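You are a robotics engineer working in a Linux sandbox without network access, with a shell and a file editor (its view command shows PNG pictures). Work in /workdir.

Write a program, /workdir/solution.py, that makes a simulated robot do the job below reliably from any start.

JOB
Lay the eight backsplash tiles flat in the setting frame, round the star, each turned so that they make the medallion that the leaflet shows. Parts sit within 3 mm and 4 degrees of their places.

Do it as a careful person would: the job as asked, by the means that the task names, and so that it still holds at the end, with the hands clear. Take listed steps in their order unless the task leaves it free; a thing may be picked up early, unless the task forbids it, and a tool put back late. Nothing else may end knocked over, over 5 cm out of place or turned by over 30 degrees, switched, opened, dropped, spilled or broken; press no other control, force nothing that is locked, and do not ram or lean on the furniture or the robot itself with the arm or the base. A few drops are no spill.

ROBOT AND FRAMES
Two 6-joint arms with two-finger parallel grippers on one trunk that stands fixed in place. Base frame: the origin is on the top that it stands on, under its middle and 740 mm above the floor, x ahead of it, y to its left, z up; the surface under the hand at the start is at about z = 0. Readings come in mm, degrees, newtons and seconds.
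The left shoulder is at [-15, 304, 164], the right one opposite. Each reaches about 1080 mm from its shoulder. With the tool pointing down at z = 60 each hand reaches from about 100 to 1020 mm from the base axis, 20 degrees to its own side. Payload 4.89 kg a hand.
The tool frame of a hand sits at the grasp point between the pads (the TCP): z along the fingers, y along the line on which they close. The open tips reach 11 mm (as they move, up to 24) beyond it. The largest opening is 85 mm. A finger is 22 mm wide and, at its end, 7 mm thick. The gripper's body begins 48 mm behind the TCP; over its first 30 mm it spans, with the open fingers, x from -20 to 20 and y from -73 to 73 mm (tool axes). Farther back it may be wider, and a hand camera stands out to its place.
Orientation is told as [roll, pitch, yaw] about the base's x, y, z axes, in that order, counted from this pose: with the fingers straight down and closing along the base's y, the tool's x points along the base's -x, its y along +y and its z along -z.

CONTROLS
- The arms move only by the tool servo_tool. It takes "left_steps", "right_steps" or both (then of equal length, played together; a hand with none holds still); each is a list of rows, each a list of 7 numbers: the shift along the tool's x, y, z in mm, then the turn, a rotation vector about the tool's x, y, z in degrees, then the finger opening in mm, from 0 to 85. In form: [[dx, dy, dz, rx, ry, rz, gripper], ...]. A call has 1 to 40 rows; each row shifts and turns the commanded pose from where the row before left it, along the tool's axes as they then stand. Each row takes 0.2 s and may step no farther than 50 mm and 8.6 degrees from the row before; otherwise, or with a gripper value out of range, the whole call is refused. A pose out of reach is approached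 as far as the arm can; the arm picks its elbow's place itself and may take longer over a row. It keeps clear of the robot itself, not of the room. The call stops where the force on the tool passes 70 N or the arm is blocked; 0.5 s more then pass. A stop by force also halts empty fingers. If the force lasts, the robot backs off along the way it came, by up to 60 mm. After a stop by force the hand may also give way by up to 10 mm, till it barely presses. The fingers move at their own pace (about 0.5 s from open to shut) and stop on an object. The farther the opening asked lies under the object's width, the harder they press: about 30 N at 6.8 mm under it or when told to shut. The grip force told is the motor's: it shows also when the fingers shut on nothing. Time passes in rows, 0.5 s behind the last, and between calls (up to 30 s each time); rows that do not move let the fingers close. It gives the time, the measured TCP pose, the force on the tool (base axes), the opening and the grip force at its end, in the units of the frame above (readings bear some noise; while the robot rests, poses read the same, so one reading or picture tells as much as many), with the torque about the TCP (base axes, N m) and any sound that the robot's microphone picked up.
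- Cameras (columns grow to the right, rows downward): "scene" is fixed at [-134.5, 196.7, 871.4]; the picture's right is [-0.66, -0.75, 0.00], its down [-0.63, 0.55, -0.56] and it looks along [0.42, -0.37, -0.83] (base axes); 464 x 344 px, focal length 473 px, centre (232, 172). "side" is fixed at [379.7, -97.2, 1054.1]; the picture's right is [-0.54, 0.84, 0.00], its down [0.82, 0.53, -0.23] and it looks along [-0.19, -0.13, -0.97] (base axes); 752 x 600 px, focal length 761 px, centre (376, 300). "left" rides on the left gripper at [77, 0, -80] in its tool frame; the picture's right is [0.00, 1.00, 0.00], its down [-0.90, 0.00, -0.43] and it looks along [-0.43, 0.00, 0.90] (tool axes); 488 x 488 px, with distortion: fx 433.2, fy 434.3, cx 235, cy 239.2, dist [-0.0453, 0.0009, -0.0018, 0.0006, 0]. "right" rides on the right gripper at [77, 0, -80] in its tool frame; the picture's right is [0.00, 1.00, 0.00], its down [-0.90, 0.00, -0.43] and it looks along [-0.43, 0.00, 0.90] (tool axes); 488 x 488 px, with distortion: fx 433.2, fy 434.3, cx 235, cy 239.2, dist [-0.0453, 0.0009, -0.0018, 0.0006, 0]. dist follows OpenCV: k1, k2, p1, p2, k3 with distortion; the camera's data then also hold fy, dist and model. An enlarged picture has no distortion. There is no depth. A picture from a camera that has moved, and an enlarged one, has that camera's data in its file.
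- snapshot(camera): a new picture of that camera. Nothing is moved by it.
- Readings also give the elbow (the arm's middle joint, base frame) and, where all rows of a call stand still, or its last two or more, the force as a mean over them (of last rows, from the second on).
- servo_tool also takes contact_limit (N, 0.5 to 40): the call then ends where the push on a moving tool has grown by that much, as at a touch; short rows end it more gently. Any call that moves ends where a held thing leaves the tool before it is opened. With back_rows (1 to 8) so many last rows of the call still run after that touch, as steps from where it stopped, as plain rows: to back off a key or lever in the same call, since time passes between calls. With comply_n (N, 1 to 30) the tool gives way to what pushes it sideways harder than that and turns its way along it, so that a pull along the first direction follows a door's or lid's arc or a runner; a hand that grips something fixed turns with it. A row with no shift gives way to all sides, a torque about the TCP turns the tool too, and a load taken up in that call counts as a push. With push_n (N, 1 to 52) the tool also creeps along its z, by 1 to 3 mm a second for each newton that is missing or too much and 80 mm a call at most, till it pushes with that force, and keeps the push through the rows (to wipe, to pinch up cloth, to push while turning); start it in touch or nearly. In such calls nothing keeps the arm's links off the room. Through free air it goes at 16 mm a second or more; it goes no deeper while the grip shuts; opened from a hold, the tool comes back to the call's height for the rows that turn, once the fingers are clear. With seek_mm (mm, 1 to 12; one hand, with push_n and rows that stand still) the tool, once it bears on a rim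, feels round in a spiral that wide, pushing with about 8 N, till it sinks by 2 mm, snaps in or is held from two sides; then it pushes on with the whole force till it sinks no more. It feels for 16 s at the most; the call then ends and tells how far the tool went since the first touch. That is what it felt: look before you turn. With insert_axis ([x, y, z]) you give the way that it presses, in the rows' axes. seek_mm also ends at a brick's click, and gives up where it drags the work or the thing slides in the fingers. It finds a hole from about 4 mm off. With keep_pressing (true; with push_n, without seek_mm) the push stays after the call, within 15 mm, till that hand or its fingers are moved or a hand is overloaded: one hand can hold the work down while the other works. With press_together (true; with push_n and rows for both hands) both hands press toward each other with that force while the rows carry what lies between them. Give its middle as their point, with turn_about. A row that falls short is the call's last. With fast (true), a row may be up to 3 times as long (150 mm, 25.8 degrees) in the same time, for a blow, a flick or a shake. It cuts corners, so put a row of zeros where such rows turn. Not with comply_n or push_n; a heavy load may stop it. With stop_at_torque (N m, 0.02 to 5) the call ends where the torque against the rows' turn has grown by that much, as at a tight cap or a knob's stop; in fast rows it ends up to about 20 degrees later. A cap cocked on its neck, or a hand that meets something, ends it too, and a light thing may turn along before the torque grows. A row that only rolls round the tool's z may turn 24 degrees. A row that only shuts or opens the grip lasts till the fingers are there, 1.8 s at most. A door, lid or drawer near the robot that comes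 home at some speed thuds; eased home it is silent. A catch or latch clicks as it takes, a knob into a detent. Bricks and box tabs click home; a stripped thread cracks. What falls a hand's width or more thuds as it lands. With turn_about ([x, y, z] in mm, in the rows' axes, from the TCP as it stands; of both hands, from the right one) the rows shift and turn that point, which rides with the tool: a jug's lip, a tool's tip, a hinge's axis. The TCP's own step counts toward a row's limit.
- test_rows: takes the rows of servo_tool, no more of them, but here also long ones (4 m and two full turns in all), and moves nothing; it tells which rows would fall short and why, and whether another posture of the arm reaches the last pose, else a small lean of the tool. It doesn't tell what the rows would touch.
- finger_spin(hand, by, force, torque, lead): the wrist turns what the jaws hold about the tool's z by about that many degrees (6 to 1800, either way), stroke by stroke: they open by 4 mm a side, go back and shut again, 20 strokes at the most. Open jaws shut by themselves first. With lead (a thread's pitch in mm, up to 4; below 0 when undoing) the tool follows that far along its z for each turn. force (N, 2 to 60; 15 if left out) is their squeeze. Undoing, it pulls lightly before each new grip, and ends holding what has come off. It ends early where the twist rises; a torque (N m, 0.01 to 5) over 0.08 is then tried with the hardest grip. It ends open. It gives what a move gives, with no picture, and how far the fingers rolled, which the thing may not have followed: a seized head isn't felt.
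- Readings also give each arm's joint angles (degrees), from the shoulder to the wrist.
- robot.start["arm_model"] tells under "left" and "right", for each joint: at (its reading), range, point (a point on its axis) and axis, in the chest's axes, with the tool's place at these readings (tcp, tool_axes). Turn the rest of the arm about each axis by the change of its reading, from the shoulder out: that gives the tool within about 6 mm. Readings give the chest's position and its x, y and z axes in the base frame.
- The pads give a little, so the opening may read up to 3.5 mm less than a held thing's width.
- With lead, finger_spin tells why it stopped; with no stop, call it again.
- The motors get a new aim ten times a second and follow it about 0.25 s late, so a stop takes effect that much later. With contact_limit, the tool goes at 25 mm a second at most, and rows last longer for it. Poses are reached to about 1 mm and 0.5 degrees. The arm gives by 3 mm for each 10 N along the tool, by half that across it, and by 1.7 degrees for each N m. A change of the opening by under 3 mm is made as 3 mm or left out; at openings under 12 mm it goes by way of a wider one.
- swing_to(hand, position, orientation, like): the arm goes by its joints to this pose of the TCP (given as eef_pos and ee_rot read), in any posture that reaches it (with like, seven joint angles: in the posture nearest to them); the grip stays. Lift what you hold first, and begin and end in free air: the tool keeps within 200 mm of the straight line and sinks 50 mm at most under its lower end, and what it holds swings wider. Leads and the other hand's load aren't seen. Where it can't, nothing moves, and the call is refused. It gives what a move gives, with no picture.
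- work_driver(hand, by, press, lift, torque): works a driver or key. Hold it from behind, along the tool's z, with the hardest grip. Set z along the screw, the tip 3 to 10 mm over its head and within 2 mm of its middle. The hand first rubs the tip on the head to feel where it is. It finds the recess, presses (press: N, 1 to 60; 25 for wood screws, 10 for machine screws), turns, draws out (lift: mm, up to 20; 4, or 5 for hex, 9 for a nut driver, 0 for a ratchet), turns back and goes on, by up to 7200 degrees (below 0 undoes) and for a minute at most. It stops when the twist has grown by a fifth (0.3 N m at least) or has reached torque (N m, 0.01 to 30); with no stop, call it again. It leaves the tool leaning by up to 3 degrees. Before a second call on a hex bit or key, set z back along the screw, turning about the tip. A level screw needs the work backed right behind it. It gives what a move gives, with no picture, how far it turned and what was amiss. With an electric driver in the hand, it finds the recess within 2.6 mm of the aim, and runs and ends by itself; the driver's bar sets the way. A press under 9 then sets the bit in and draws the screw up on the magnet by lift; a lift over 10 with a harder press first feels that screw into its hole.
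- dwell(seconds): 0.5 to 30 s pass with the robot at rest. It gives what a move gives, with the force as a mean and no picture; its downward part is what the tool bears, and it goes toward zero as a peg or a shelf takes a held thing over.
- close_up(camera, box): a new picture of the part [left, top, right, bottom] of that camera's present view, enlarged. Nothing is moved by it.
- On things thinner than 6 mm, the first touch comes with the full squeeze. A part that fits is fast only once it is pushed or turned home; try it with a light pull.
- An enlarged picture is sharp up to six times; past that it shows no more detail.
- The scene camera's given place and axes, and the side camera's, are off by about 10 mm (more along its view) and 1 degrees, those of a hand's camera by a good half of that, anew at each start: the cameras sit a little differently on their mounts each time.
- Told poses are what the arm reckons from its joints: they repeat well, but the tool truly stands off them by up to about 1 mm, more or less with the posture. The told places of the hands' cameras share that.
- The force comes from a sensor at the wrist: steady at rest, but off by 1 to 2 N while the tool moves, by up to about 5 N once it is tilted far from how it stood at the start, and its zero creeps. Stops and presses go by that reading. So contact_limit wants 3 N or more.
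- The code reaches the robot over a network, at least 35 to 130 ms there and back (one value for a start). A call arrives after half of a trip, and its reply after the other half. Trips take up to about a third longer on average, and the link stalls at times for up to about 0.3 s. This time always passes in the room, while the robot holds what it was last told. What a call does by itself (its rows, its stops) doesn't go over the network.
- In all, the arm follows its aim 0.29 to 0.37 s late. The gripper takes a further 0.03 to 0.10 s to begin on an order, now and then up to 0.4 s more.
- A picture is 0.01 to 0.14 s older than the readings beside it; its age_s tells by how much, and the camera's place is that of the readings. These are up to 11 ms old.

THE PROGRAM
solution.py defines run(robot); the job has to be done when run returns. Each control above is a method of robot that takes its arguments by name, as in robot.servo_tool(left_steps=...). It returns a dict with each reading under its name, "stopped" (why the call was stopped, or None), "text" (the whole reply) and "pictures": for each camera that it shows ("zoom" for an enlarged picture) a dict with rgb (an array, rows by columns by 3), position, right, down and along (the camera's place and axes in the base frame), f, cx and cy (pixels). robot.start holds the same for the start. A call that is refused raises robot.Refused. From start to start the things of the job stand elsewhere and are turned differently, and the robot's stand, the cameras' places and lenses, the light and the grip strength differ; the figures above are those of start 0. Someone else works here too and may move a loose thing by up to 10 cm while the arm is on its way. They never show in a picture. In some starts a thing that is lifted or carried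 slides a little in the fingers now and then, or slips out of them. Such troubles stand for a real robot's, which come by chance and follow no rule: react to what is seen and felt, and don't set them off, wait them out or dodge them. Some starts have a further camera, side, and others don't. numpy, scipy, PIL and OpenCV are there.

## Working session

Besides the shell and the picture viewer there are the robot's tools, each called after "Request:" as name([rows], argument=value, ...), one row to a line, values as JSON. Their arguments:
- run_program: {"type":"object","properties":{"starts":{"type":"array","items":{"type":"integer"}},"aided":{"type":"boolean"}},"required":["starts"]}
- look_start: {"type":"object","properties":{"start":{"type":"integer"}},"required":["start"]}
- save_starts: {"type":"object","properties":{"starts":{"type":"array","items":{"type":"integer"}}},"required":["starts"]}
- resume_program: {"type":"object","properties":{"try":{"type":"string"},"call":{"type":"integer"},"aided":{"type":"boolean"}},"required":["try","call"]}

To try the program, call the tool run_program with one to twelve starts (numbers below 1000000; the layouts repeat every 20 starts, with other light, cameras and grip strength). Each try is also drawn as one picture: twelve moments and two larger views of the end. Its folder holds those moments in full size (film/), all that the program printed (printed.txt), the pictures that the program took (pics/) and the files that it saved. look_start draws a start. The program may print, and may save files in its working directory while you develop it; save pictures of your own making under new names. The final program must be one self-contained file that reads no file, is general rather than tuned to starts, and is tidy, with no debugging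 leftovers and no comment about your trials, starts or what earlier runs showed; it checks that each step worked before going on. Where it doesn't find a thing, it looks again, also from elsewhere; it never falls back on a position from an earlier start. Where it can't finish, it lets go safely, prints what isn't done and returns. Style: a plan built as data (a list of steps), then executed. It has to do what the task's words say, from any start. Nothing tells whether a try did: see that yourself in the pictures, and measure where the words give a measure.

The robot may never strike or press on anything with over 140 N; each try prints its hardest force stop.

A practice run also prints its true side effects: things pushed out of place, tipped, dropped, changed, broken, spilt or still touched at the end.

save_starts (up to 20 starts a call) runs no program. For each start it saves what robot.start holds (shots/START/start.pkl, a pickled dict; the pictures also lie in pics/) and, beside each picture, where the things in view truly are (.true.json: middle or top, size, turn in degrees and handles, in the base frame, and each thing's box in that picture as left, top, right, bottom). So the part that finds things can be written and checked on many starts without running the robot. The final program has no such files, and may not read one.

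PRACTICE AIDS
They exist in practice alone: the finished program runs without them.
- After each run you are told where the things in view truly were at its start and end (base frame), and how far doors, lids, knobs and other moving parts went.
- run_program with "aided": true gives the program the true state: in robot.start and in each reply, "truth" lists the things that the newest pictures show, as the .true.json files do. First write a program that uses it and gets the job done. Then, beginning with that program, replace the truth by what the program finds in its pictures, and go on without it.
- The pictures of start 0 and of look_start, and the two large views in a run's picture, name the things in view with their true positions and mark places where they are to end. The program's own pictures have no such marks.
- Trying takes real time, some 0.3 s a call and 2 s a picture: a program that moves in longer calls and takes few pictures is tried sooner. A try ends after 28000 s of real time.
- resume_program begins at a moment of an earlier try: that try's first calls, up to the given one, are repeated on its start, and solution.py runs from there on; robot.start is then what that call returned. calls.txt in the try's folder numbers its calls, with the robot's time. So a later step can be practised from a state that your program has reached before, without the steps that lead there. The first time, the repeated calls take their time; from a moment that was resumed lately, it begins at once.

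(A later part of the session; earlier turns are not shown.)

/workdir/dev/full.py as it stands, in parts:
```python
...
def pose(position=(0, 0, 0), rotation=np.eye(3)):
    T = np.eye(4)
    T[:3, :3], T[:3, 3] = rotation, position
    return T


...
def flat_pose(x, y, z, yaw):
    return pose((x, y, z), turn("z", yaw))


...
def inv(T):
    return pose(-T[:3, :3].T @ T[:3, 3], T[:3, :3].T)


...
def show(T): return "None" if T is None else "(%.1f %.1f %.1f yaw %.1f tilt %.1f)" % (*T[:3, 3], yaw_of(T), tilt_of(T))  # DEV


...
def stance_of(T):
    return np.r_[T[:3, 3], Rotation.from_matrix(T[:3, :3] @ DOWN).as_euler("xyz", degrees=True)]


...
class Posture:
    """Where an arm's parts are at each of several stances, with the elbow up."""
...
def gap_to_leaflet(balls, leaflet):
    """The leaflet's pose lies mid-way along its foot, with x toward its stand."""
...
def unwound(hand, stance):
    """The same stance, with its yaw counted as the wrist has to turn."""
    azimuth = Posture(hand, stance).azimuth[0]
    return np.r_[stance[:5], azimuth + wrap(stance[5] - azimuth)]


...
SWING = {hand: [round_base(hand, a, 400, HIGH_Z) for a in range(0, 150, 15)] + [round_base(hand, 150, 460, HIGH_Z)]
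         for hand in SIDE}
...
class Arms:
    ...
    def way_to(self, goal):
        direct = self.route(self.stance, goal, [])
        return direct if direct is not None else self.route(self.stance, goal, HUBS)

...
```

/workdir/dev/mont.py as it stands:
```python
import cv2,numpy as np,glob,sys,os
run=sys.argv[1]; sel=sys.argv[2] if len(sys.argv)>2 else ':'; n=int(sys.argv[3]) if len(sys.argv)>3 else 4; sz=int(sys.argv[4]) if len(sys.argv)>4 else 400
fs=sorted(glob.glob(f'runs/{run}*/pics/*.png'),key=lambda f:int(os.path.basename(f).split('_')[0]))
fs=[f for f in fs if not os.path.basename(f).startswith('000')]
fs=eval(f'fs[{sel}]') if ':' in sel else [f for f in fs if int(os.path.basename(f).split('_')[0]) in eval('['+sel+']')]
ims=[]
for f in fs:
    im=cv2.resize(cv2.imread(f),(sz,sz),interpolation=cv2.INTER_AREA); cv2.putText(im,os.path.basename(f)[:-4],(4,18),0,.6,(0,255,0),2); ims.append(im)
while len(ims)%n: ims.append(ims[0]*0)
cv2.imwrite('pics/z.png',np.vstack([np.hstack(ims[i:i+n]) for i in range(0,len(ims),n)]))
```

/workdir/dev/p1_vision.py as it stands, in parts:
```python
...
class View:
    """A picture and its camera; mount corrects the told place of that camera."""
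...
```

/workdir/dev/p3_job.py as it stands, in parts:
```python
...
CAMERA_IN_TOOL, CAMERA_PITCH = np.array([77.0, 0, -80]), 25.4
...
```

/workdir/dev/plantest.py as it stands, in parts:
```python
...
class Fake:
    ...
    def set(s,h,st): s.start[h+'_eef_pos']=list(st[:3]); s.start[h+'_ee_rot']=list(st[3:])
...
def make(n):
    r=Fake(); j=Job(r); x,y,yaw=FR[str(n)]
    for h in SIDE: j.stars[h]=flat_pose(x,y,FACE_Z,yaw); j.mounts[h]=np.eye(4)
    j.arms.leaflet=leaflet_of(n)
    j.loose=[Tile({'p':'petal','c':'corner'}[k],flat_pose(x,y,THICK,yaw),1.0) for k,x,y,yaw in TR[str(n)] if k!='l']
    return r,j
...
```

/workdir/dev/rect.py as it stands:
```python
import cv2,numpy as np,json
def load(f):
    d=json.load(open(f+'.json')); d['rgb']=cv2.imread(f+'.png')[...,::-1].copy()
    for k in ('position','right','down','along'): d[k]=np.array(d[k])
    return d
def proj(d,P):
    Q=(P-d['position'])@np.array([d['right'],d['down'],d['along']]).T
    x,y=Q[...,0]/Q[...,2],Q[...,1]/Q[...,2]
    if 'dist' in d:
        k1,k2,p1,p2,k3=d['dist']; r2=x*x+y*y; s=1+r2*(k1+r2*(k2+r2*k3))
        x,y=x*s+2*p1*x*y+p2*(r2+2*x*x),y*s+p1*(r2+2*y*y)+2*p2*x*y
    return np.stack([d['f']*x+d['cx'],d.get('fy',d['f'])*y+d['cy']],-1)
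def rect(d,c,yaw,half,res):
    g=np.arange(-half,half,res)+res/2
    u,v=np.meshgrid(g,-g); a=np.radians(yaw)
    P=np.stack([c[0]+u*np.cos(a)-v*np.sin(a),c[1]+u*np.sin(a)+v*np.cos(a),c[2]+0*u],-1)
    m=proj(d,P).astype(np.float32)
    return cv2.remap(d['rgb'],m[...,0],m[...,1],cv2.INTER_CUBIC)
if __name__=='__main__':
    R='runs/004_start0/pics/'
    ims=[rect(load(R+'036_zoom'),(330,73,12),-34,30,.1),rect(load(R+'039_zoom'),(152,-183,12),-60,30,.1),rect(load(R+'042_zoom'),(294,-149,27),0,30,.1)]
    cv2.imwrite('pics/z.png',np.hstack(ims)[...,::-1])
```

```bash
cd /workdir; tail -14 runs/016_start15/calls.txt | tr '\n' ';'; cat > /tmp/p.py <<'E'
import sys,glob,os; sys.path.insert(0,'/workdir/dev')
from plantest import *
from rect import load
r,j=make(15); j.arms.hand='left'; true=j.arms.leaflet; print(show(true)); j.arms.leaflet=flat_pose(474,-15,0,-10)
fs=sorted(glob.glob('/workdir/runs/016_start15/pics/*_left.png'),key=lambda f:int(os.path.basename(f).split('_')[0]))[-14:]
camtool=pose(CAMERA_IN_TOOL,np.column_stack([[0,1,0],[-.9034,0,-.4289],[-.4289,0,.9034]]))
sts=[unwound('left',stance_of(View(load(f[:-4])).told@inv(camtool))) for f in fs]+[SWING['left'][0]]
for a,b,f in zip(sts,sts[1:],fs[1:]+['end']):
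    r.set('left',a); p=j.arms.way_to(b); P=Posture('left',p)
    print(os.path.basename(f),b.round(),len(p),'gap hand %.0f fore %.0f'%(gap_to_leaflet(P.hand,true).min(),gap_to_leaflet(P.forearm,true).min()))
E
python3 /tmp/p.py;  python3 dev/mont.py 016_start15 "-10:" 5 300
```

```text
392 546.4 s servo_tool;393 548.5 s servo_tool;394 551.5 s servo_tool;395 553.0 s servo_tool;396 554.2 s servo_tool;397 554.3 s snapshot;398 554.5 s test_rows;399 556.1 s servo_tool;400 556.2 s snapshot;401 556.4 s test_rows;402 559.5 s servo_tool;403 559.5 s snapshot;404 559.6 s test_rows;405 563.3 s servo_tool;(473.0 -16.2 0.0 yaw -10.0 tilt 0.0)
402_left.png [ 218. -203.   60.   -1.    0.  -88.] 1 gap hand 175 fore 245
404_left.png [ 238. -206.   59.   -0.    0.  -90.] 1 gap hand 155 fore 231
408_left.png [ 238. -206.   48.   -0.    0.  -90.] 1 gap hand 150 fore 226
411_left.png [ 238. -205.   88.   -0.    0.  -90.] 2 gap hand 159 fore 235
414_left.png [363.  51.  69.  -0.  -0.  88.] 23 gap hand 90 fore 236
419_left.png [362.  52.  59.  -0.   0.  88.] 1 gap hand 87 fore 235
421_left.png [239. -91.  59.   0.  -0. -90.] 23 gap hand 90 fore 236
428_left.png [ 245. -123.  234.    0.   25.  -89.] 5 gap hand 187 fore 273
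431_left.png [238. -87. 101.   0.  -0.   1.] 15 gap hand 220 fore 277
434_left.png [237. -91.  99.   7.  -0.   1.] 1 gap hand 218 fore 278
441_left.png [241. -95.  94.   6.  -0.  -0.] 1 gap hand 212 fore 273
444_left.png [ 332. -148.  202.    0.   25.   -0.] 4 gap hand 144 fore 176
447_left.png [342. -68. 179.   0.  45.  60.] 11 gap hand 126 fore 173
end [460. 286. 380.   0.   0.   0.] 14 gap hand 133 fore 236
```

View /workdir/pics/z.png

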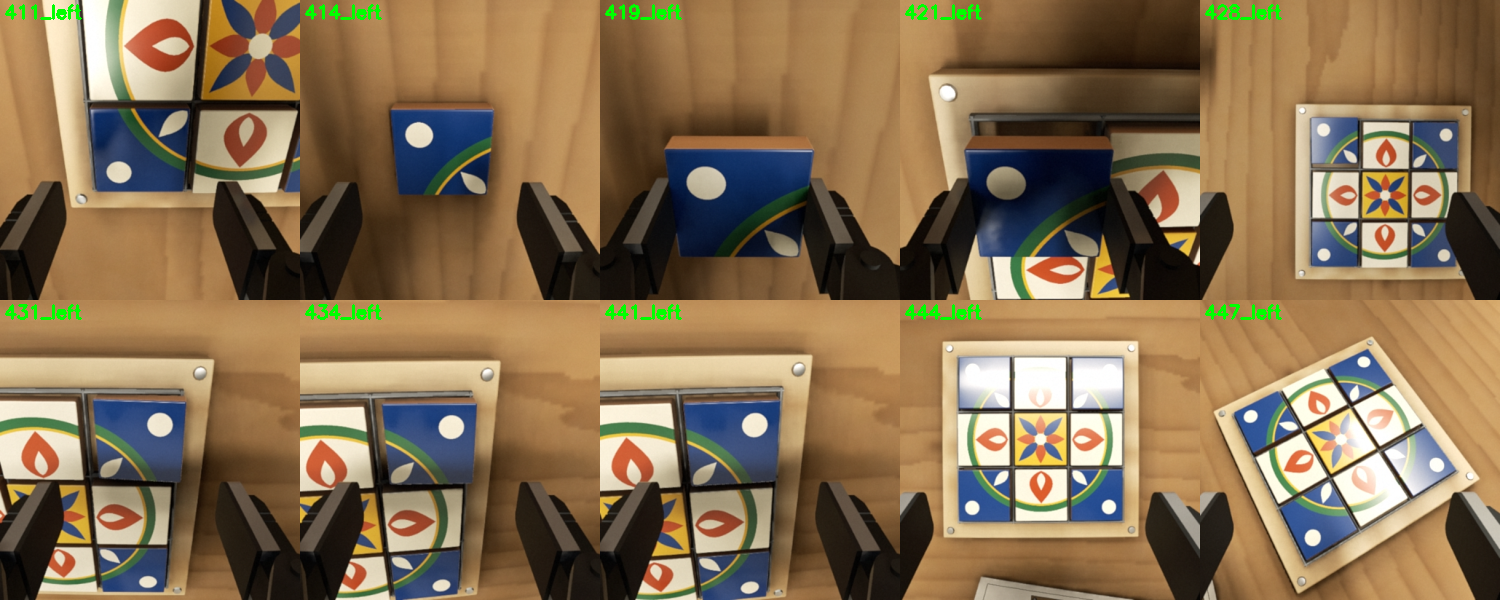

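```bash
cd /workdir; ls; ls dev; wc -l dev/p*.py; cat dev/build.sh; cat dev/p0_head.py
```

```text
dev
pics
runs
shots
solution.py
start0
base.py
brief.sh
build.sh
cal0.pkl
fitshape.py
frames.json
full.py
mc.py
mont.py
p0_head.py
p1_vision.py
p2_arm.py
p3_job.py
p3_job_v1.py
plantest.py
reachsum.py
rect.py
rect2.py
score.py
t1.py
t2.py
t3.py
t4.py
t5.py
t6.py
truth.json
   75 dev/p0_head.py
  273 dev/p1_vision.py
  251 dev/p2_arm.py
  543 dev/p3_job.py
  427 dev/p3_job_v1.py
   50 dev/plantest.py
 1619 total
#!/bin/bash
cd /workdir; cat dev/p0_head.py dev/p1_vision.py dev/p2_arm.py dev/p3_job.py > dev/full.py
if [ "$1" = final ]; then grep -v '# DEV$' dev/full.py | python3 -c "
import sys,re
s=re.sub(r'\n{4,}','\n\n\n',sys.stdin.read()); s=re.sub(r'\n\n\n(?=    )','\n\n',s); print(s,end='')" > solution.py
elif [ "$1" = spoil ]; then sed -e 's/SPOILING = {}, False/SPOILING = {}, True/' -e '/print(f"Looking again/d' dev/full.py > solution.py
else cp dev/full.py solution.py; fi
python3 -c "import ast;ast.parse(open('solution.py').read())"
"""Lays the eight backsplash tiles round the star, as the leaflet shows: petals first, then corners.

Lengths are in mm and angles in degrees, in the base frame. A pose is a 4 x 4 matrix.
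"""
import itertools
from dataclasses import dataclass

import cv2
import numpy as np
from scipy.optimize import least_squares
from scipy.spatial.transform import Rotation

TILE, THICK = 52.0, 12.0                 # a tile's side and thickness
PITCH, FRAME_HALF = 56.6, 104.0          # from pocket to pocket; from the star to the frame's edge
FLOOR_Z, RIB_Z, FACE_Z = 15.0, 19.6, 27.0  # a pocket's floor, the ribs' tops, a laid tile's face
SHEET_WIDTH, SHEET_HEIGHT, SHEET_SLOPE = 420.0, 297.0, 63.0  # the leaflet on its stand


# ---------------------------------------------------------------- poses

def pose(position=(0, 0, 0), rotation=np.eye(3)):
    T = np.eye(4)
    T[:3, :3], T[:3, 3] = rotation, position
    return T


def turn(axes, angles):
    return Rotation.from_euler(axes, angles, degrees=True).as_matrix()


def flat_pose(x, y, z, yaw):
    return pose((x, y, z), turn("z", yaw))


def small_pose(v):
    """The pose of a shift v[:3] and a rotation vector v[3:]."""
    return pose(v[:3], Rotation.from_rotvec(v[3:], degrees=True).as_matrix())


def shifted(T, shift):
    return pose(T[:3, 3] + shift, T[:3, :3])


def apply(T, points):
    return points @ T[:3, :3].T + T[:3, 3]


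def inv(T):
    return pose(-T[:3, :3].T @ T[:3, 3], T[:3, :3].T)


def wrap(angle):
    return (angle + 180.0) % 360.0 - 180.0


def yaw_of(T):
    return np.degrees(np.arctan2(T[1, 0] - T[0, 1], T[0, 0] + T[1, 1]))


def tilt_of(T):
    return np.degrees(np.arccos(min(1.0, abs(T[2, 2]))))


def apart(A, B):
    """The level distance between two poses."""
    return float(np.linalg.norm(A[:2, 3] - B[:2, 3]))


def angle_between(A, B):
    return np.degrees(Rotation.from_matrix(A[:3, :3].T @ B[:3, :3]).magnitude())


def log(*a): print(*[np.round(x, 2) if isinstance(x, (float, np.floating, np.ndarray)) else x for x in a], file=open("log.txt", "a"))  # DEV
def show(T): return "None" if T is None else "(%.1f %.1f %.1f yaw %.1f tilt %.1f)" % (*T[:3, 3], yaw_of(T), tilt_of(T))  # DEV
```

```bash
cd /workdir; cat dev/p3_job.py
```

```text
# ---------------------------------------------------------------- the job

TABLE_BOX = (-20, -640, 640, 440)
CAMERA_IN_TOOL, CAMERA_PITCH = np.array([77.0, 0, -80]), 25.4
LOOK_RISE = 45.0     # the hand looks at a tile from this far above its grip
SQUEEZE = 44.0       # the opening asked for while a tile is held
PRESSING = 20.0      # the opening with which the fingertips press on a tile's face
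LEANS = (0, 15, -15, 25, -25, 35, 45)
SLIDES = (0, 10, -10, 20, -20)
OUTLINE = np.array([(x, y, 0) for x in (-1, -0.5, 0, 0.5, 1) for y in (-1, -0.5, 0, 0.5, 1)]) * TILE / 2


def looking_at(point, distance, yaw, slant=0.0):
    """The stance whose camera sees the point from that far, slanted by that angle off the plumb line."""
    R = turn("xyz", (0, CAMERA_PITCH + slant, yaw)) @ DOWN
    camera = np.asarray(point) + turn("yz", (slant, yaw)) @ [0, 0, distance]
    return stance_of(pose(camera - R @ CAMERA_IN_TOOL, R))


def grip_pose(yaw, lean, depth, slide, opening=TILE):
    """The tool's pose on a tile's face, with the fingers' lowest edge that far below it."""
    R = turn("y", lean) @ DOWN
    tip = np.array([slide - 6 * np.sign(lean), 0, 11 * abs(np.sin(np.radians(lean))) - depth])
    return flat_pose(0, 0, 0, yaw) @ pose(tip - tip_reach(opening) * R[:, 2], R)


@dataclass(eq=False)
class Move:
    """One way to bring a tile to a goal: to a pocket, or else to where it is easier to take."""
    hand: str
    tile: Tile
    grip: np.ndarray
    opening: float
    cost: float
    goal: np.ndarray = None
    pocket: tuple = None

    @property
    def drags(self):
        return self.opening == PRESSING


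def cheapest(moves, count):
    return sorted(moves, key=lambda move: move.cost)[:count]


class Job:
    def __init__(self, robot):
        self.robot, self.arms = robot, Arms(robot)
        self.mounts, self.stars = {}, {}   # for each hand: its camera's mount, and the star as it measures it
        self.loose, self.laid = [], set()  # the tiles yet to be laid; the pockets that are filled
        self.tried = []                    # the tool's pose at each grip so far

    # ------------------------------------------------------------ what is where

    def star(self, hand=None):
        return self.stars.get(hand or self.arms.hand, next(iter(self.stars.values())))

    def pocket_pose(self, pocket, hand=None):
        kind, quarter = pocket
        return self.star(hand) @ flat_pose(0, 0, 0, 90 * quarter) @ pose(POCKET_OF[kind])

    def open_pockets(self, kind):
        return [(kind, quarter) for quarter in range(4) if (kind, quarter) not in self.laid]

    def off_frame(self, points):
        """How far points lie outside the frame's edge."""
        return np.abs(apply(inv(self.star()), points)[..., :2]).max(-1) - FRAME_HALF

    def heights(self, points, but=None):
        """The height of whatever lies at the points, leaving out one tile."""
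        outside = self.off_frame(points)
        top = np.select([outside < 1.5 * PITCH + 3 - FRAME_HALF, outside < 1], [RIB_Z, FLOOR_Z], 0.0)
        faces = [self.star(), *map(self.pocket_pose, self.laid), *(t.pose for t in self.loose if t is not but)]
        for face in faces:
            level = face[2, 3] - (points[:, :2] - face[:2, 3]) @ face[:2, 2] / face[2, 2]
            local = apply(inv(face), np.column_stack([points[:, :2], level]))
            top = np.where(np.abs(local[:, :2]).max(1) < TILE / 2 + 1, np.maximum(top, level), top)
        return top

    def carry_z(self, but):
        """The height of a carried tile's face: low, but clear of everything on the table."""
        tops = [t.pose[2, 3] + t.sag for t in self.loose if t is not but]
        return max([FACE_Z] + tops) + THICK + 9

    def seat_of(self, tile):
        """The pocket in which a tile lies flat and rightly turned, or None."""
        for pocket in ((tile.kind, quarter) for quarter in range(4)):
            offset = inv(self.pocket_pose(pocket)) @ tile.pose
            if (np.hypot(*offset[:2, 3]) < 3 and -4 < offset[2, 3] < 1.6
                    and abs(yaw_of(offset)) < 4 and tilt_of(offset) < 3):
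                return pocket
        return None

    def note(self, tile):
        """Puts a tile on the map, in place of what was thought to lie there."""
        self.loose = [t for t in self.loose if apart(t.pose, tile.pose) > (40 if t.kind == tile.kind else 12)]
        if tile.exact and self.seat_of(tile):
            self.laid.add(self.seat_of(tile))
        else:
            self.loose.append(tile)

    def forget(self, tile):
        self.loose = [t for t in self.loose if t is not tile]

    # ------------------------------------------------------------ looking

    def view(self):
        hand = self.arms.hand
        return View(self.robot.snapshot(camera=hand)["pictures"][hand], self.mounts.get(hand, np.eye(4)))

    def scan(self, view):
        """Notes the loose tiles that a picture shows, on the table and on the frame."""
        x, y, _ = self.star()[:3, 3]
        on_frame = find_tiles(view, RIB_Z + THICK, (x - 140, y - 140, x + 140, y + 140))
        on_table = find_tiles(view, THICK, TABLE_BOX)
        tiles = [t for t in on_frame if self.off_frame(t.pose[:3, 3]) < 10]
        tiles += [t for t in on_table if self.off_frame(t.pose[:3, 3]) > 0 and all(apart(t.pose, u.pose) > 30 for u in tiles)]
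        for tile in tiles:
            known = [Tile(p[0], self.pocket_pose(p), exact=True) for p in self.laid] + self.loose
            known = [t for t in known if t.kind == tile.kind and (t.exact or t.support > tile.support + 0.1)
                     and apart(t.pose, tile.pose) < 8 and abs(wrap(yaw_of(t.pose) - yaw_of(tile.pose))) < 8]
            if not known and gap_to_leaflet(np.r_[tile.pose[:2, 3], 0, 0][None], self.arms.leaflet) > 10:
                self.note(tile)
                log("seen", tile.kind, show(tile.pose), tile.support)  # DEV

    def measure(self, view, tile):
        """The tile's exact pose from close by, or None if the picture doesn't show it there."""
        x, y, z = tile.pose[:3, 3]
        found = fit_tile(view, tile.kind, tile.pose, level=False)
        if found.support < 0.75:
            matches = [m for dz in (0, -10, 10) for m in match_tiles(view, [tile.kind], z + dz, (x - 25, y - 25, x + 25, y + 25))[:1]]
            found = max([found] + [fit_tile(view, m.kind, m.pose, level=False) for m in matches], key=lambda t: t.support)
        log("measure", tile.kind, show(found.pose), found.support)  # DEV
        if found.support < 0.55:
            return None
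        if abs(found.pose[2, 3] - THICK) < 3 and tilt_of(found.pose) < 5:
            found = fit_tile(view, tile.kind, flat_pose(*found.pose[:2, 3], THICK, yaw_of(found.pose)))
        found.exact = True
        return found

    def views_of(self, point, distance, count):
        """Up to that many pictures of a point, each from another side, so that glare falls elsewhere."""
        now = self.arms.stance[5]
        for slant, offset in ((0, 0), (20, 60), (20, -60), (20, 0), (20, 120), (20, -120), (0, 90), (0, -90), (0, 180),
                              (20, 180), *((40, offset) for offset in range(-150, 181, 30))):
            if count and self.arms.try_go(looking_at(point, distance, now + offset, slant)):
                count -= 1
                yield self.view()

    def survey(self):
        """Finds the leaflet and the frame from above, then the tiles."""
        self.arms.make_room()
        views, stars = [], []
        for x, y, slant in [(x, y, slant) for x, slant in ((300, 0), (380, -12), (220, 12)) for y in (-430, -130, 170)]:
            if self.arms.try_go(looking_at((x, y, 0), 500, 0, slant)):
                views.append(self.view())
                stars += find_tiles(views[-1], FACE_Z, TABLE_BOX, ["star"])
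            if y > 0:
                self.arms.leaflet = find_leaflet(views)
                if self.arms.leaflet is not None and stars:
                    break
        else:
            raise Trouble("the frame or the leaflet isn't to be seen")
        self.calibrate(max(stars, key=lambda star: star.support).pose)
        for view in views:
            view.camera = view.told @ self.mounts[self.arms.hand]
        leaflet = find_leaflet(views)
        self.arms.leaflet = self.arms.leaflet if leaflet is None else leaflet
        for view in views:
            self.scan(view)

    def calibrate(self, star):
        """Measures the working hand's camera, and the frame with it, by looking at the star from all round."""
        x, y, _ = star[:3, 3]
        ahead = Posture(self.arms.hand, np.r_[x, y, 70, 0, 0, 0]).azimuth[0]
        views, stars = [], []
        for z, twist, shift in ((170, -30, 30), (70, -135, 0), (70, -45, 0), (70, 45, 0), (70, 135, 0), (170, 60, -30),
                                (120, 0, 0), (120, -90, 0), (120, 90, 0)):
            if len(views) < 6 and self.arms.try_go(np.r_[x, y + shift, z, 0, 0, ahead + twist]):
                view = self.view()
                for match in match_tiles(view, ["star"], FACE_Z, (x - 25, y - 25, x + 25, y + 25))[:1]:
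                    yaw = yaw_of(star) + wrap(4 * (yaw_of(match.pose) - yaw_of(star))) / 4
                    found = fit_tile(view, "star", flat_pose(*match.pose[:3, 3], yaw), level=False)
                    if found.support > 0.55:
                        views.append(view)
                        stars.append(found)
        mount, star, misfit = fit_mount(views, stars) if len(views) >= 4 else (None, None, np.inf)
        if misfit > 1.5:
            raise Trouble("the hand's camera couldn't be measured")
        self.mounts[self.arms.hand], self.stars[self.arms.hand] = mount, star
        log("calibrated", self.arms.hand, len(views), mount[:3, 3], Rotation.from_matrix(mount[:3, :3]).as_rotvec(degrees=True), show(star), misfit)  # DEV

    def use(self, hand):
        self.arms.use(hand)
        if hand not in self.mounts:
            self.calibrate(self.star())

    def missing(self, kind):
        return len(self.open_pockets(kind)) - sum(tile.kind == kind for tile in self.loose)

    def search(self, kind, near=None):
        """Looks for tiles of a kind that aren't on the map: near a place first, then all over with either hand."""
        places = [(170, -330), (230, -500), (420, -400), (280, -130), (120, -60), (170, 240), (380, 200)]
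        rounds = [(hand, places) for hand in (self.arms.hand, OTHER[self.arms.hand])]
        if near is not None:
            places.sort(key=lambda place: np.linalg.norm(place - near[:2, 3]))
            rounds.insert(0, (self.arms.hand, [near[:2, 3]]))
        for hand, places in rounds:
            self.use(hand)
            for x, y in places:
                for view in self.views_of((x, y, 0), 340, 3):
                    self.scan(view)
                    if self.missing(kind) <= 0:
                        return

    # ------------------------------------------------------------ choosing

    def finger_room(self, tile, grip, opening, margin=1.0):
        """Whether the fingers can come down beside a tile."""
        points = np.array([(x, side * y, tip_reach(TILE)) for x in np.linspace(-11 - margin, 11 + margin, 5)
                           for side in (-1, 1) for y in np.linspace(TILE / 2 + 1, opening / 2 + 7 + margin, 4)])
        points = apply(tile.pose @ grip, points)
        return (points[:, 2] - self.heights(points, but=tile)).min() > 0.5

    def room_at(self, hand, tool):
        return self.arms.room(hand, [stance_of(shifted(tool, (0, 0, rise))) for rise in (0, LOOK_RISE)]).min()

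    def effort(self, hand, tool):
        """What speaks against bringing a hand to that pose: little room, a change of hands, earlier attempts."""
        room = self.room_at(hand, tool)
        repeats = sum(apart(tool, T) < 6 and angle_between(tool, T) < 8 for T in self.tried)
        return 3 * max(0, 12 - room) + 40 * (hand != self.arms.hand) + 35 * repeats if room >= 0 else np.inf

    def grips(self, hand, tile, leans=(0,), slides=(0, 8, -8)):
        """The ways in which a hand can take a tile."""
        for lean, yaw, slide in itertools.product(leans, range(0, 360, 90), slides):
            depths = (9.5,) if lean else (9.5, 6.5, 3.5)
            for depth, (opening, margin) in itertools.product(depths, ((64.0, 4), (58.0, 4), (58.0, 1))):
                grip = grip_pose(yaw, lean, depth, slide)
                if self.finger_room(tile, grip, opening, margin):
                    meets_star = tile.kind == "petal" and yaw % 180 == 0 and not lean
                    cost = (abs(lean) + abs(slide) + 5 * (9.5 - depth) + (64 - opening) + 5 * (4 - margin)
                            + 15 * meets_star + self.effort(hand, tile.pose @ grip))
                    if cost < np.inf:
                        yield Move(hand, tile, grip, opening, cost)
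                    break

    def free_pockets(self, kind, but):
        """The open pockets that no stray tile lies on or close to."""
        return [pocket for pocket in self.open_pockets(kind)
                if self.heights(apply(self.pocket_pose(pocket), OUTLINE * 0.95), but).max() <= RIB_Z
                and self.heights(apply(self.pocket_pose(pocket), OUTLINE * 1.4), but).max() < FACE_Z + 2]

    def layings(self, tile, but):
        """The ways to take a tile straight to a pocket."""
        pockets = self.free_pockets(tile.kind, but)
        for hand in SIDE:
            for move, pocket in itertools.product(self.grips(hand, tile), pockets):
                goal = self.pocket_pose(pocket, hand)
                room = self.room_at(hand, goal @ move.grip)
                if room >= 0:
                    start, end = (unwound(hand, stance_of(T @ move.grip)) for T in (tile.pose, goal))
                    cost = move.cost + max(0, 12 - room) + apart(tile.pose, goal) / 10 + abs(end[5] - start[5]) / 15
                    yield Move(hand, tile, move.grip, move.opening, cost, goal, pocket)

    def is_handy(self, tile, T):
        """Whether the tile, put at T, could be taken with ease."""
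        return any(self.room_at(hand, T @ move.grip) > 12
                   for hand in SIDE for move in self.grips(hand, Tile(tile.kind, T), slides=(0,)))

    def shifts(self, tile):
        """The ways to take a tile to a free spot on the table."""
        spots = [flat_pose(x, y, THICK, yaw_of(tile.pose)) for x in range(150, 440, 25) for y in range(-520, 280, 25)]
        spots = [T for T in spots if self.off_frame(T[:3, 3]) > 50 and apart(T, tile.pose) > 55
                 and all(apart(T, t.pose) > 88 for t in self.loose if t is not tile)]
        spots.sort(key=lambda T: apart(T, tile.pose))
        for move in cheapest((m for hand in SIDE for m in self.grips(hand, tile, LEANS, SLIDES)), 16):
            goals = (T @ flat_pose(0, 0, 0, yaw) for T in spots for yaw in (0, 45, -45))
            move.goal = next((T for T in goals if self.room_at(move.hand, T @ move.grip) >= 5 and self.is_handy(tile, T)), None)
            if move.goal is not None:
                yield move

    def drags(self, tile, goal, pocket=None):
        """The ways to slide a tile to a goal with the fingertips on its face."""
        for hand, lean, yaw in itertools.product(SIDE, (0,) if pocket else LEANS, range(0, 360, 45)):
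            grip = grip_pose(yaw, lean, 0, 0, PRESSING)
            cost = abs(lean) + apart(tile.pose, goal) + self.effort(hand, tile.pose @ grip)
            if cost < np.inf and self.room_at(hand, goal @ grip) >= 0:
                yield Move(hand, tile, grip, PRESSING, cost, goal, pocket)

    def nudges(self, tile):
        """The ways to slide a tile home that has only just missed its pocket."""
        for pocket in self.free_pockets(tile.kind, tile):
            goal = self.pocket_pose(pocket)
            if apart(tile.pose, goal) < 12 and abs(yaw_of(inv(goal) @ tile.pose)) < 15:
                yield from cheapest(self.drags(tile, goal, pocket), 3)

    def pulls(self, tile):
        """The ways to slide a tile out of a tight place: up its slope if it lies aslant, else over the bare table."""
        slope = tile.pose[:2, 2]
        if tile.pose[2, 3] > THICK + 2:
            uphill = -slope if tilt_of(tile.pose) > 3 else (tile.pose - self.star())[:2, 3]
            goals = [shifted(tile.pose, np.r_[14 * uphill / np.linalg.norm(uphill), 0])]
        else:
            shifts = [turn("z", direction) @ [length, 0, 0] for length in (40, 70, 100) for direction in range(0, 360, 30)]
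            goals = [shifted(tile.pose, shift) for shift in shifts
                     if all(self.heights(apply(shifted(tile.pose, part * shift), OUTLINE), tile).max() == 0
                            for part in (0.25, 0.5, 0.75, 1))]
            goals = itertools.islice((T for T in goals if self.is_handy(tile, T)), 2)
        return cheapest((move for goal in goals for move in self.drags(tile, goal)), 12)

    def moves(self, kind):
        """The ways to get on with a kind of tile, the best first."""
        strays = [tile for tile in self.loose if self.off_frame(tile.pose[:3, 3]) < 15]
        wanted = [tile for tile in self.loose if tile.kind == kind and tile not in strays]
        for group in (strays, wanted):
            yield from cheapest((move for tile in group if tile.kind == kind
                                 for move in [*self.nudges(tile), *cheapest(self.layings(tile, tile), 8)]), 32)
            for tile in group:
                yield from self.shifts(tile)
                yield from self.pulls(tile)
        for tile in self.loose:
            if tile.kind != kind and any(apart(tile.pose, t.pose) < 80 for t in wanted):
                yield from self.shifts(tile)

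    def carry_path(self, start, move):
        """A low path to above the move's goal that keeps beside the frame and the other tiles where it can."""
        def cost(path):
            others = [t.pose[:2, 3] for t in self.loose if t is not move.tile]
            over_tiles = sum((np.linalg.norm(path[:, :2] - place, axis=1) < 55).sum() for place in others)
            return len(path) + 4 * (self.off_frame(path[:, :3]) < 25).sum() + 1.5 * over_tiles

        round_frame = [apply(self.star(), np.array([x, y, 0]) * (FRAME_HALF + 35))[:2]
                       for x, y in itertools.product((-1, -0.4, 0.4, 1), repeat=2) if max(abs(x), abs(y)) == 1]
        above = stance_of(shifted(move.goal, (0, 0, self.carry_z(move.tile) - move.goal[2, 3])) @ move.grip)
        path = self.arms.route(start, above, [start[:2]] + round_frame, 25, cost)
        return path if path is not None else self.arms.route(start, above, HUBS, 25, cost)

    def lift_height(self, tile):
        return max(self.carry_z(tile) + tile.sag - tile.pose[2, 3], 8.0)

    def approach(self, kind):
        """Brings a hand over the tile of the best move that the robot can make from end to end."""
        for move in self.moves(kind):
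            self.use(move.hand)
            if move.pocket:
                move.goal = self.pocket_pose(move.pocket)
            grasp = move.tile.pose @ move.grip
            lifted = stance_of(shifted(grasp, (0, 0, 0 if move.drags else self.lift_height(move.tile))))
            way = self.arms.way_to(stance_of(shifted(grasp, (0, 0, LOOK_RISE))))
            onward = [lifted] if move.drags or way is None else self.carry_path(lifted, move)
            if way is not None and onward is not None and self.arms.passes(
                    way, [stance_of(grasp)], [lifted], onward, [stance_of(move.goal @ move.grip)]):
                log("MOVE", move.hand, move.tile.kind, show(move.tile.pose), "tool", stance_of(grasp).round().astype(int).tolist(), move.opening, "to", move.pocket, show(move.goal), move.cost, "t", self.arms.reading["time_s"])  # DEV
                self.arms.opening[move.hand] = 64.0 if move.drags else move.opening
                self.arms.follow(way)
                return move
            log("refused", move.hand, stance_of(grasp), way is not None, onward is not None)  # DEV
        raise Trouble(f"no way to take a {kind} tile")

    # ------------------------------------------------------------ handling

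    def confirm(self, move):
        """Measures the move's tile from close by, and tells whether the move still fits it."""
        expected, view = move.tile, self.view()
        self.forget(expected)
        tile = self.measure(view, expected)
        if tile is None:
            self.tried.append(expected.pose @ move.grip)
            raise Trouble("the tile isn't where it was seen")
        self.note(tile)
        self.scan(view)
        move.tile = tile
        plain = not move.drags and tile.pose[2, 3] < THICK + 2
        return (tile in self.loose and (plain or expected.exact) and apart(tile.pose, expected.pose) < 8
                and angle_between(tile.pose, expected.pose) < 6
                and (move.drags or self.finger_room(tile, move.grip, move.opening, 0.5)))

    def holding(self):
        return self.arms.opening[self.arms.hand] == SQUEEZE and self.arms.width > SQUEEZE + 3

    def take(self, move):
        grasp = move.tile.pose @ move.grip
        self.arms.follow(self.arms.line_to(shifted(grasp, (0, 0, 22)), 15))
        if self.arms.feel_to(grasp, 4) or np.linalg.norm(self.arms.stance[:3] - grasp[:3, 3]) > 2.5:
            raise Trouble("the fingers didn't get down beside the tile")
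        self.arms.set_fingers(SQUEEZE)
        if abs(self.arms.width - TILE) > 4.5:
            raise Trouble("the fingers didn't close on the tile")
        self.arms.rise(self.lift_height(move.tile), 10)

    def regard_held(self, move):
        """Measures how the tile really sits in the fingers, and gives its pose."""
        view, expected = self.view(), self.arms.tool @ inv(move.grip)
        if not self.holding():
            raise Trouble("the tile slipped out")
        tile = self.measure(view, Tile(move.tile.kind, expected))
        if tile is not None:
            change = inv(expected) @ tile.pose
            if tilt_of(change) < 2.5:
                change = flat_pose(*change[:3, 3], yaw_of(change))
            log("held change", show(change), self.arms.width)  # DEV
            move.grip = inv(change) @ move.grip
        return self.arms.tool @ inv(move.grip)

    def carry(self, move):
        self.regard_held(move)
        path = self.carry_path(self.arms.stance, move)
        if path is None:
            raise Trouble("no clear way for the tile")
        self.arms.follow(path)

    def put(self, move):
        """Lowers the tile until it or a finger rests, anew if it then doesn't lie true, and lets go."""
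        hover = shifted(move.goal, (0, 0, FACE_Z + 17 - move.goal[2, 3]))
        if move.pocket and len(self.laid) in SPOIL: return self.spoil(move, SPOIL.pop(len(self.laid)))  # DEV
        for attempt in range(3):
            if attempt:
                self.arms.rise(10, 5)
            self.regard_held(move)
            self.arms.follow(self.arms.line_to(hover @ move.grip, 10))
            self.arms.feel_to(shifted(move.goal, (0, 0, -2)) @ move.grip, 2)
            offset = inv(move.goal) @ self.regard_held(move)
            log("down", show(offset), self.arms.reading["stopped"] is not None)  # DEV
            if np.abs(offset[:2, 3]).max() < (1.6 if move.pocket else 6) and offset[2, 3] < 12 and tilt_of(offset) < 4:
                break
        self.arms.set_fingers(62.0)
        self.arms.rise(40, 10)

    def spoil(self, move, v):  # DEV
        self.regard_held(move)  # DEV
        self.arms.follow(self.arms.line_to(shifted(move.goal, (v[0], v[1], 20)) @ flat_pose(0, 0, 0, v[2]) @ move.grip, 10))  # DEV
        self.arms.set_fingers(62.0)  # DEV
        log("SPOILT", move.pocket, v)  # DEV
        raise Trouble("test drop")  # DEV

    def drag(self, move):
        """Presses the fingertips on the tile's face and slides it; at a pocket, they circle until it has dropped in."""
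        start = move.tile.pose @ move.grip
        self.arms.set_fingers(PRESSING)
        self.arms.follow(self.arms.line_to(shifted(start, (0, 0, 10)), 15))
        if not self.arms.feel_to(shifted(start, (0, 0, -5)), 2):
            raise Trouble("the fingers didn't meet the tile")
        before, after = (flat_pose(*T[:2, 3], 0, yaw_of(T)) for T in (move.tile.pose, move.goal))
        end = after @ inv(before) @ self.arms.tool
        circle = [turn("z", angle) @ [1.8, 0, 0] for angle in range(0, 361, 45)] if move.pocket else []
        stances = [unwound(move.hand, stance_of(shifted(end, shift))) for shift in [np.zeros(3), *circle]]
        self.arms.play(path_through([self.arms.stance, *stances], 2, 2), push_n=5)
        log("dragged", self.arms.reading["stopped"])  # DEV
        self.arms.rise(12, 6)
        self.arms.opening[move.hand] = 64.0
        self.arms.rise(30)

    def check(self, move):
        """Looks at a tile that was let go, and notes it as laid or as loose."""
        tile = self.measure(self.view(), Tile(move.tile.kind, move.goal))
        if tile is None:
            raise Trouble("the tile isn't where it was put")
        self.note(tile)
        log("CHECK", move.pocket, move.pocket in self.laid, show(inv(move.goal) @ tile.pose))  # DEV

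    def make(self, move):
        self.tried.append(move.tile.pose @ move.grip)
        self.forget(move.tile)
        for action in (self.drag, self.check) if move.drags else (self.take, self.carry, self.put, self.check):
            action(move)

    def let_go(self):
        """Sets down whatever the hand still holds, right where it is, and lifts the hand clear."""
        if self.holding():
            self.arms.feel_to(shifted(self.arms.tool, (0, 0, THICK + 6 - self.arms.stance[2])))
        if self.arms.opening[self.arms.hand] == SQUEEZE:
            self.arms.set_fingers(60.0)
        self.arms.play(self.arms.line_to(shifted(self.arms.tool, (0, 0, max(0.0, 90 - self.arms.stance[2]))), 15))
        self.arms.opening[self.arms.hand] = 85.0

    # ------------------------------------------------------------ the steps

    def lay(self, kind, count):
        """Works until that many tiles of the kind lie in their pockets."""
        lost = None
        for _ in range(20):
            if 4 - len(self.open_pockets(kind)) >= count:
                return
            move = None
            try:
                if lost:
                    self.search(*lost)
                if not any(tile.kind == kind for tile in self.loose):
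                    self.search(kind)
                lost, move = None, self.approach(kind)
                if self.confirm(move):
                    self.make(move)
            except Trouble as trouble:
                print(f"Looking again: {trouble}.")
                log("at", self.arms.stance.round(1).tolist(), self.arms.width, "t", self.arms.reading["time_s"], trouble)  # DEV
                self.let_go()
                lost = move and (move.tile.kind, self.arms.tool)
                if not move:
                    self.loose = [tile for tile in self.loose if tile.kind != kind]
        if 4 - len(self.open_pockets(kind)) < count:
            raise Trouble(f"a {kind} tile couldn't be laid")

    def inspect(self):
        """Looks over the whole medallion, and lays again any tile that no longer lies in its pocket."""
        for _ in range(3):
            doubtful = set(self.laid)
            self.arms.opening[self.arms.hand] = 85.0
            for view in self.views_of(self.star()[:3, 3], 280, 6):
                tiles = [fit_tile(view, pocket[0], self.pocket_pose(pocket)) for pocket in doubtful]
                log("inspect", [round(float(t.support), 2) for t in tiles])  # DEV
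                doubtful -= {self.seat_of(tile) for tile in tiles if tile.support > 0.6}
                if not doubtful:
                    return
            self.laid -= doubtful
            for kind in POCKET_OF:
                self.lay(kind, 4)

    def withdraw(self):
        self.arms.opening[self.arms.hand] = 85.0
        self.arms.go(SWING[self.arms.hand][0])


SPOIL, SPOILING = {}, False  # DEV


def run(robot):
    job = Job(robot)
    rng = np.random.default_rng(int(abs(robot.start["pictures"]["left"]["rgb"].sum())))  # DEV
    for i in range(8 * SPOILING): r, a = rng.choice([3, 4, 5.5, 8, 14, 22, 35]), rng.uniform(0, 7); SPOIL[i] = np.array([r * np.cos(a), r * np.sin(a), rng.normal(0, rng.choice([1, 4, 20]))])  # DEV
    plan = [("find the leaflet, the frame and the tiles", job.survey, ())]
    plan += [(f"lay {kind} tile {n}", job.lay, (kind, n)) for kind in ("petal", "corner") for n in range(1, 5)]
    plan += [("inspect the medallion", job.inspect, ()), ("take the hand away", job.withdraw, ())]
    for number, (_, step, arguments) in enumerate(plan):
        try:
            step(*arguments)
        except (Trouble, robot.Refused) as trouble:
            job.let_go()
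            print(f"Stopped: {trouble}. Not done: {', '.join(name for name, _, _ in plan[number:])}.")
            return
    print("All eight tiles lie in their pockets, and the hands are clear.")
```

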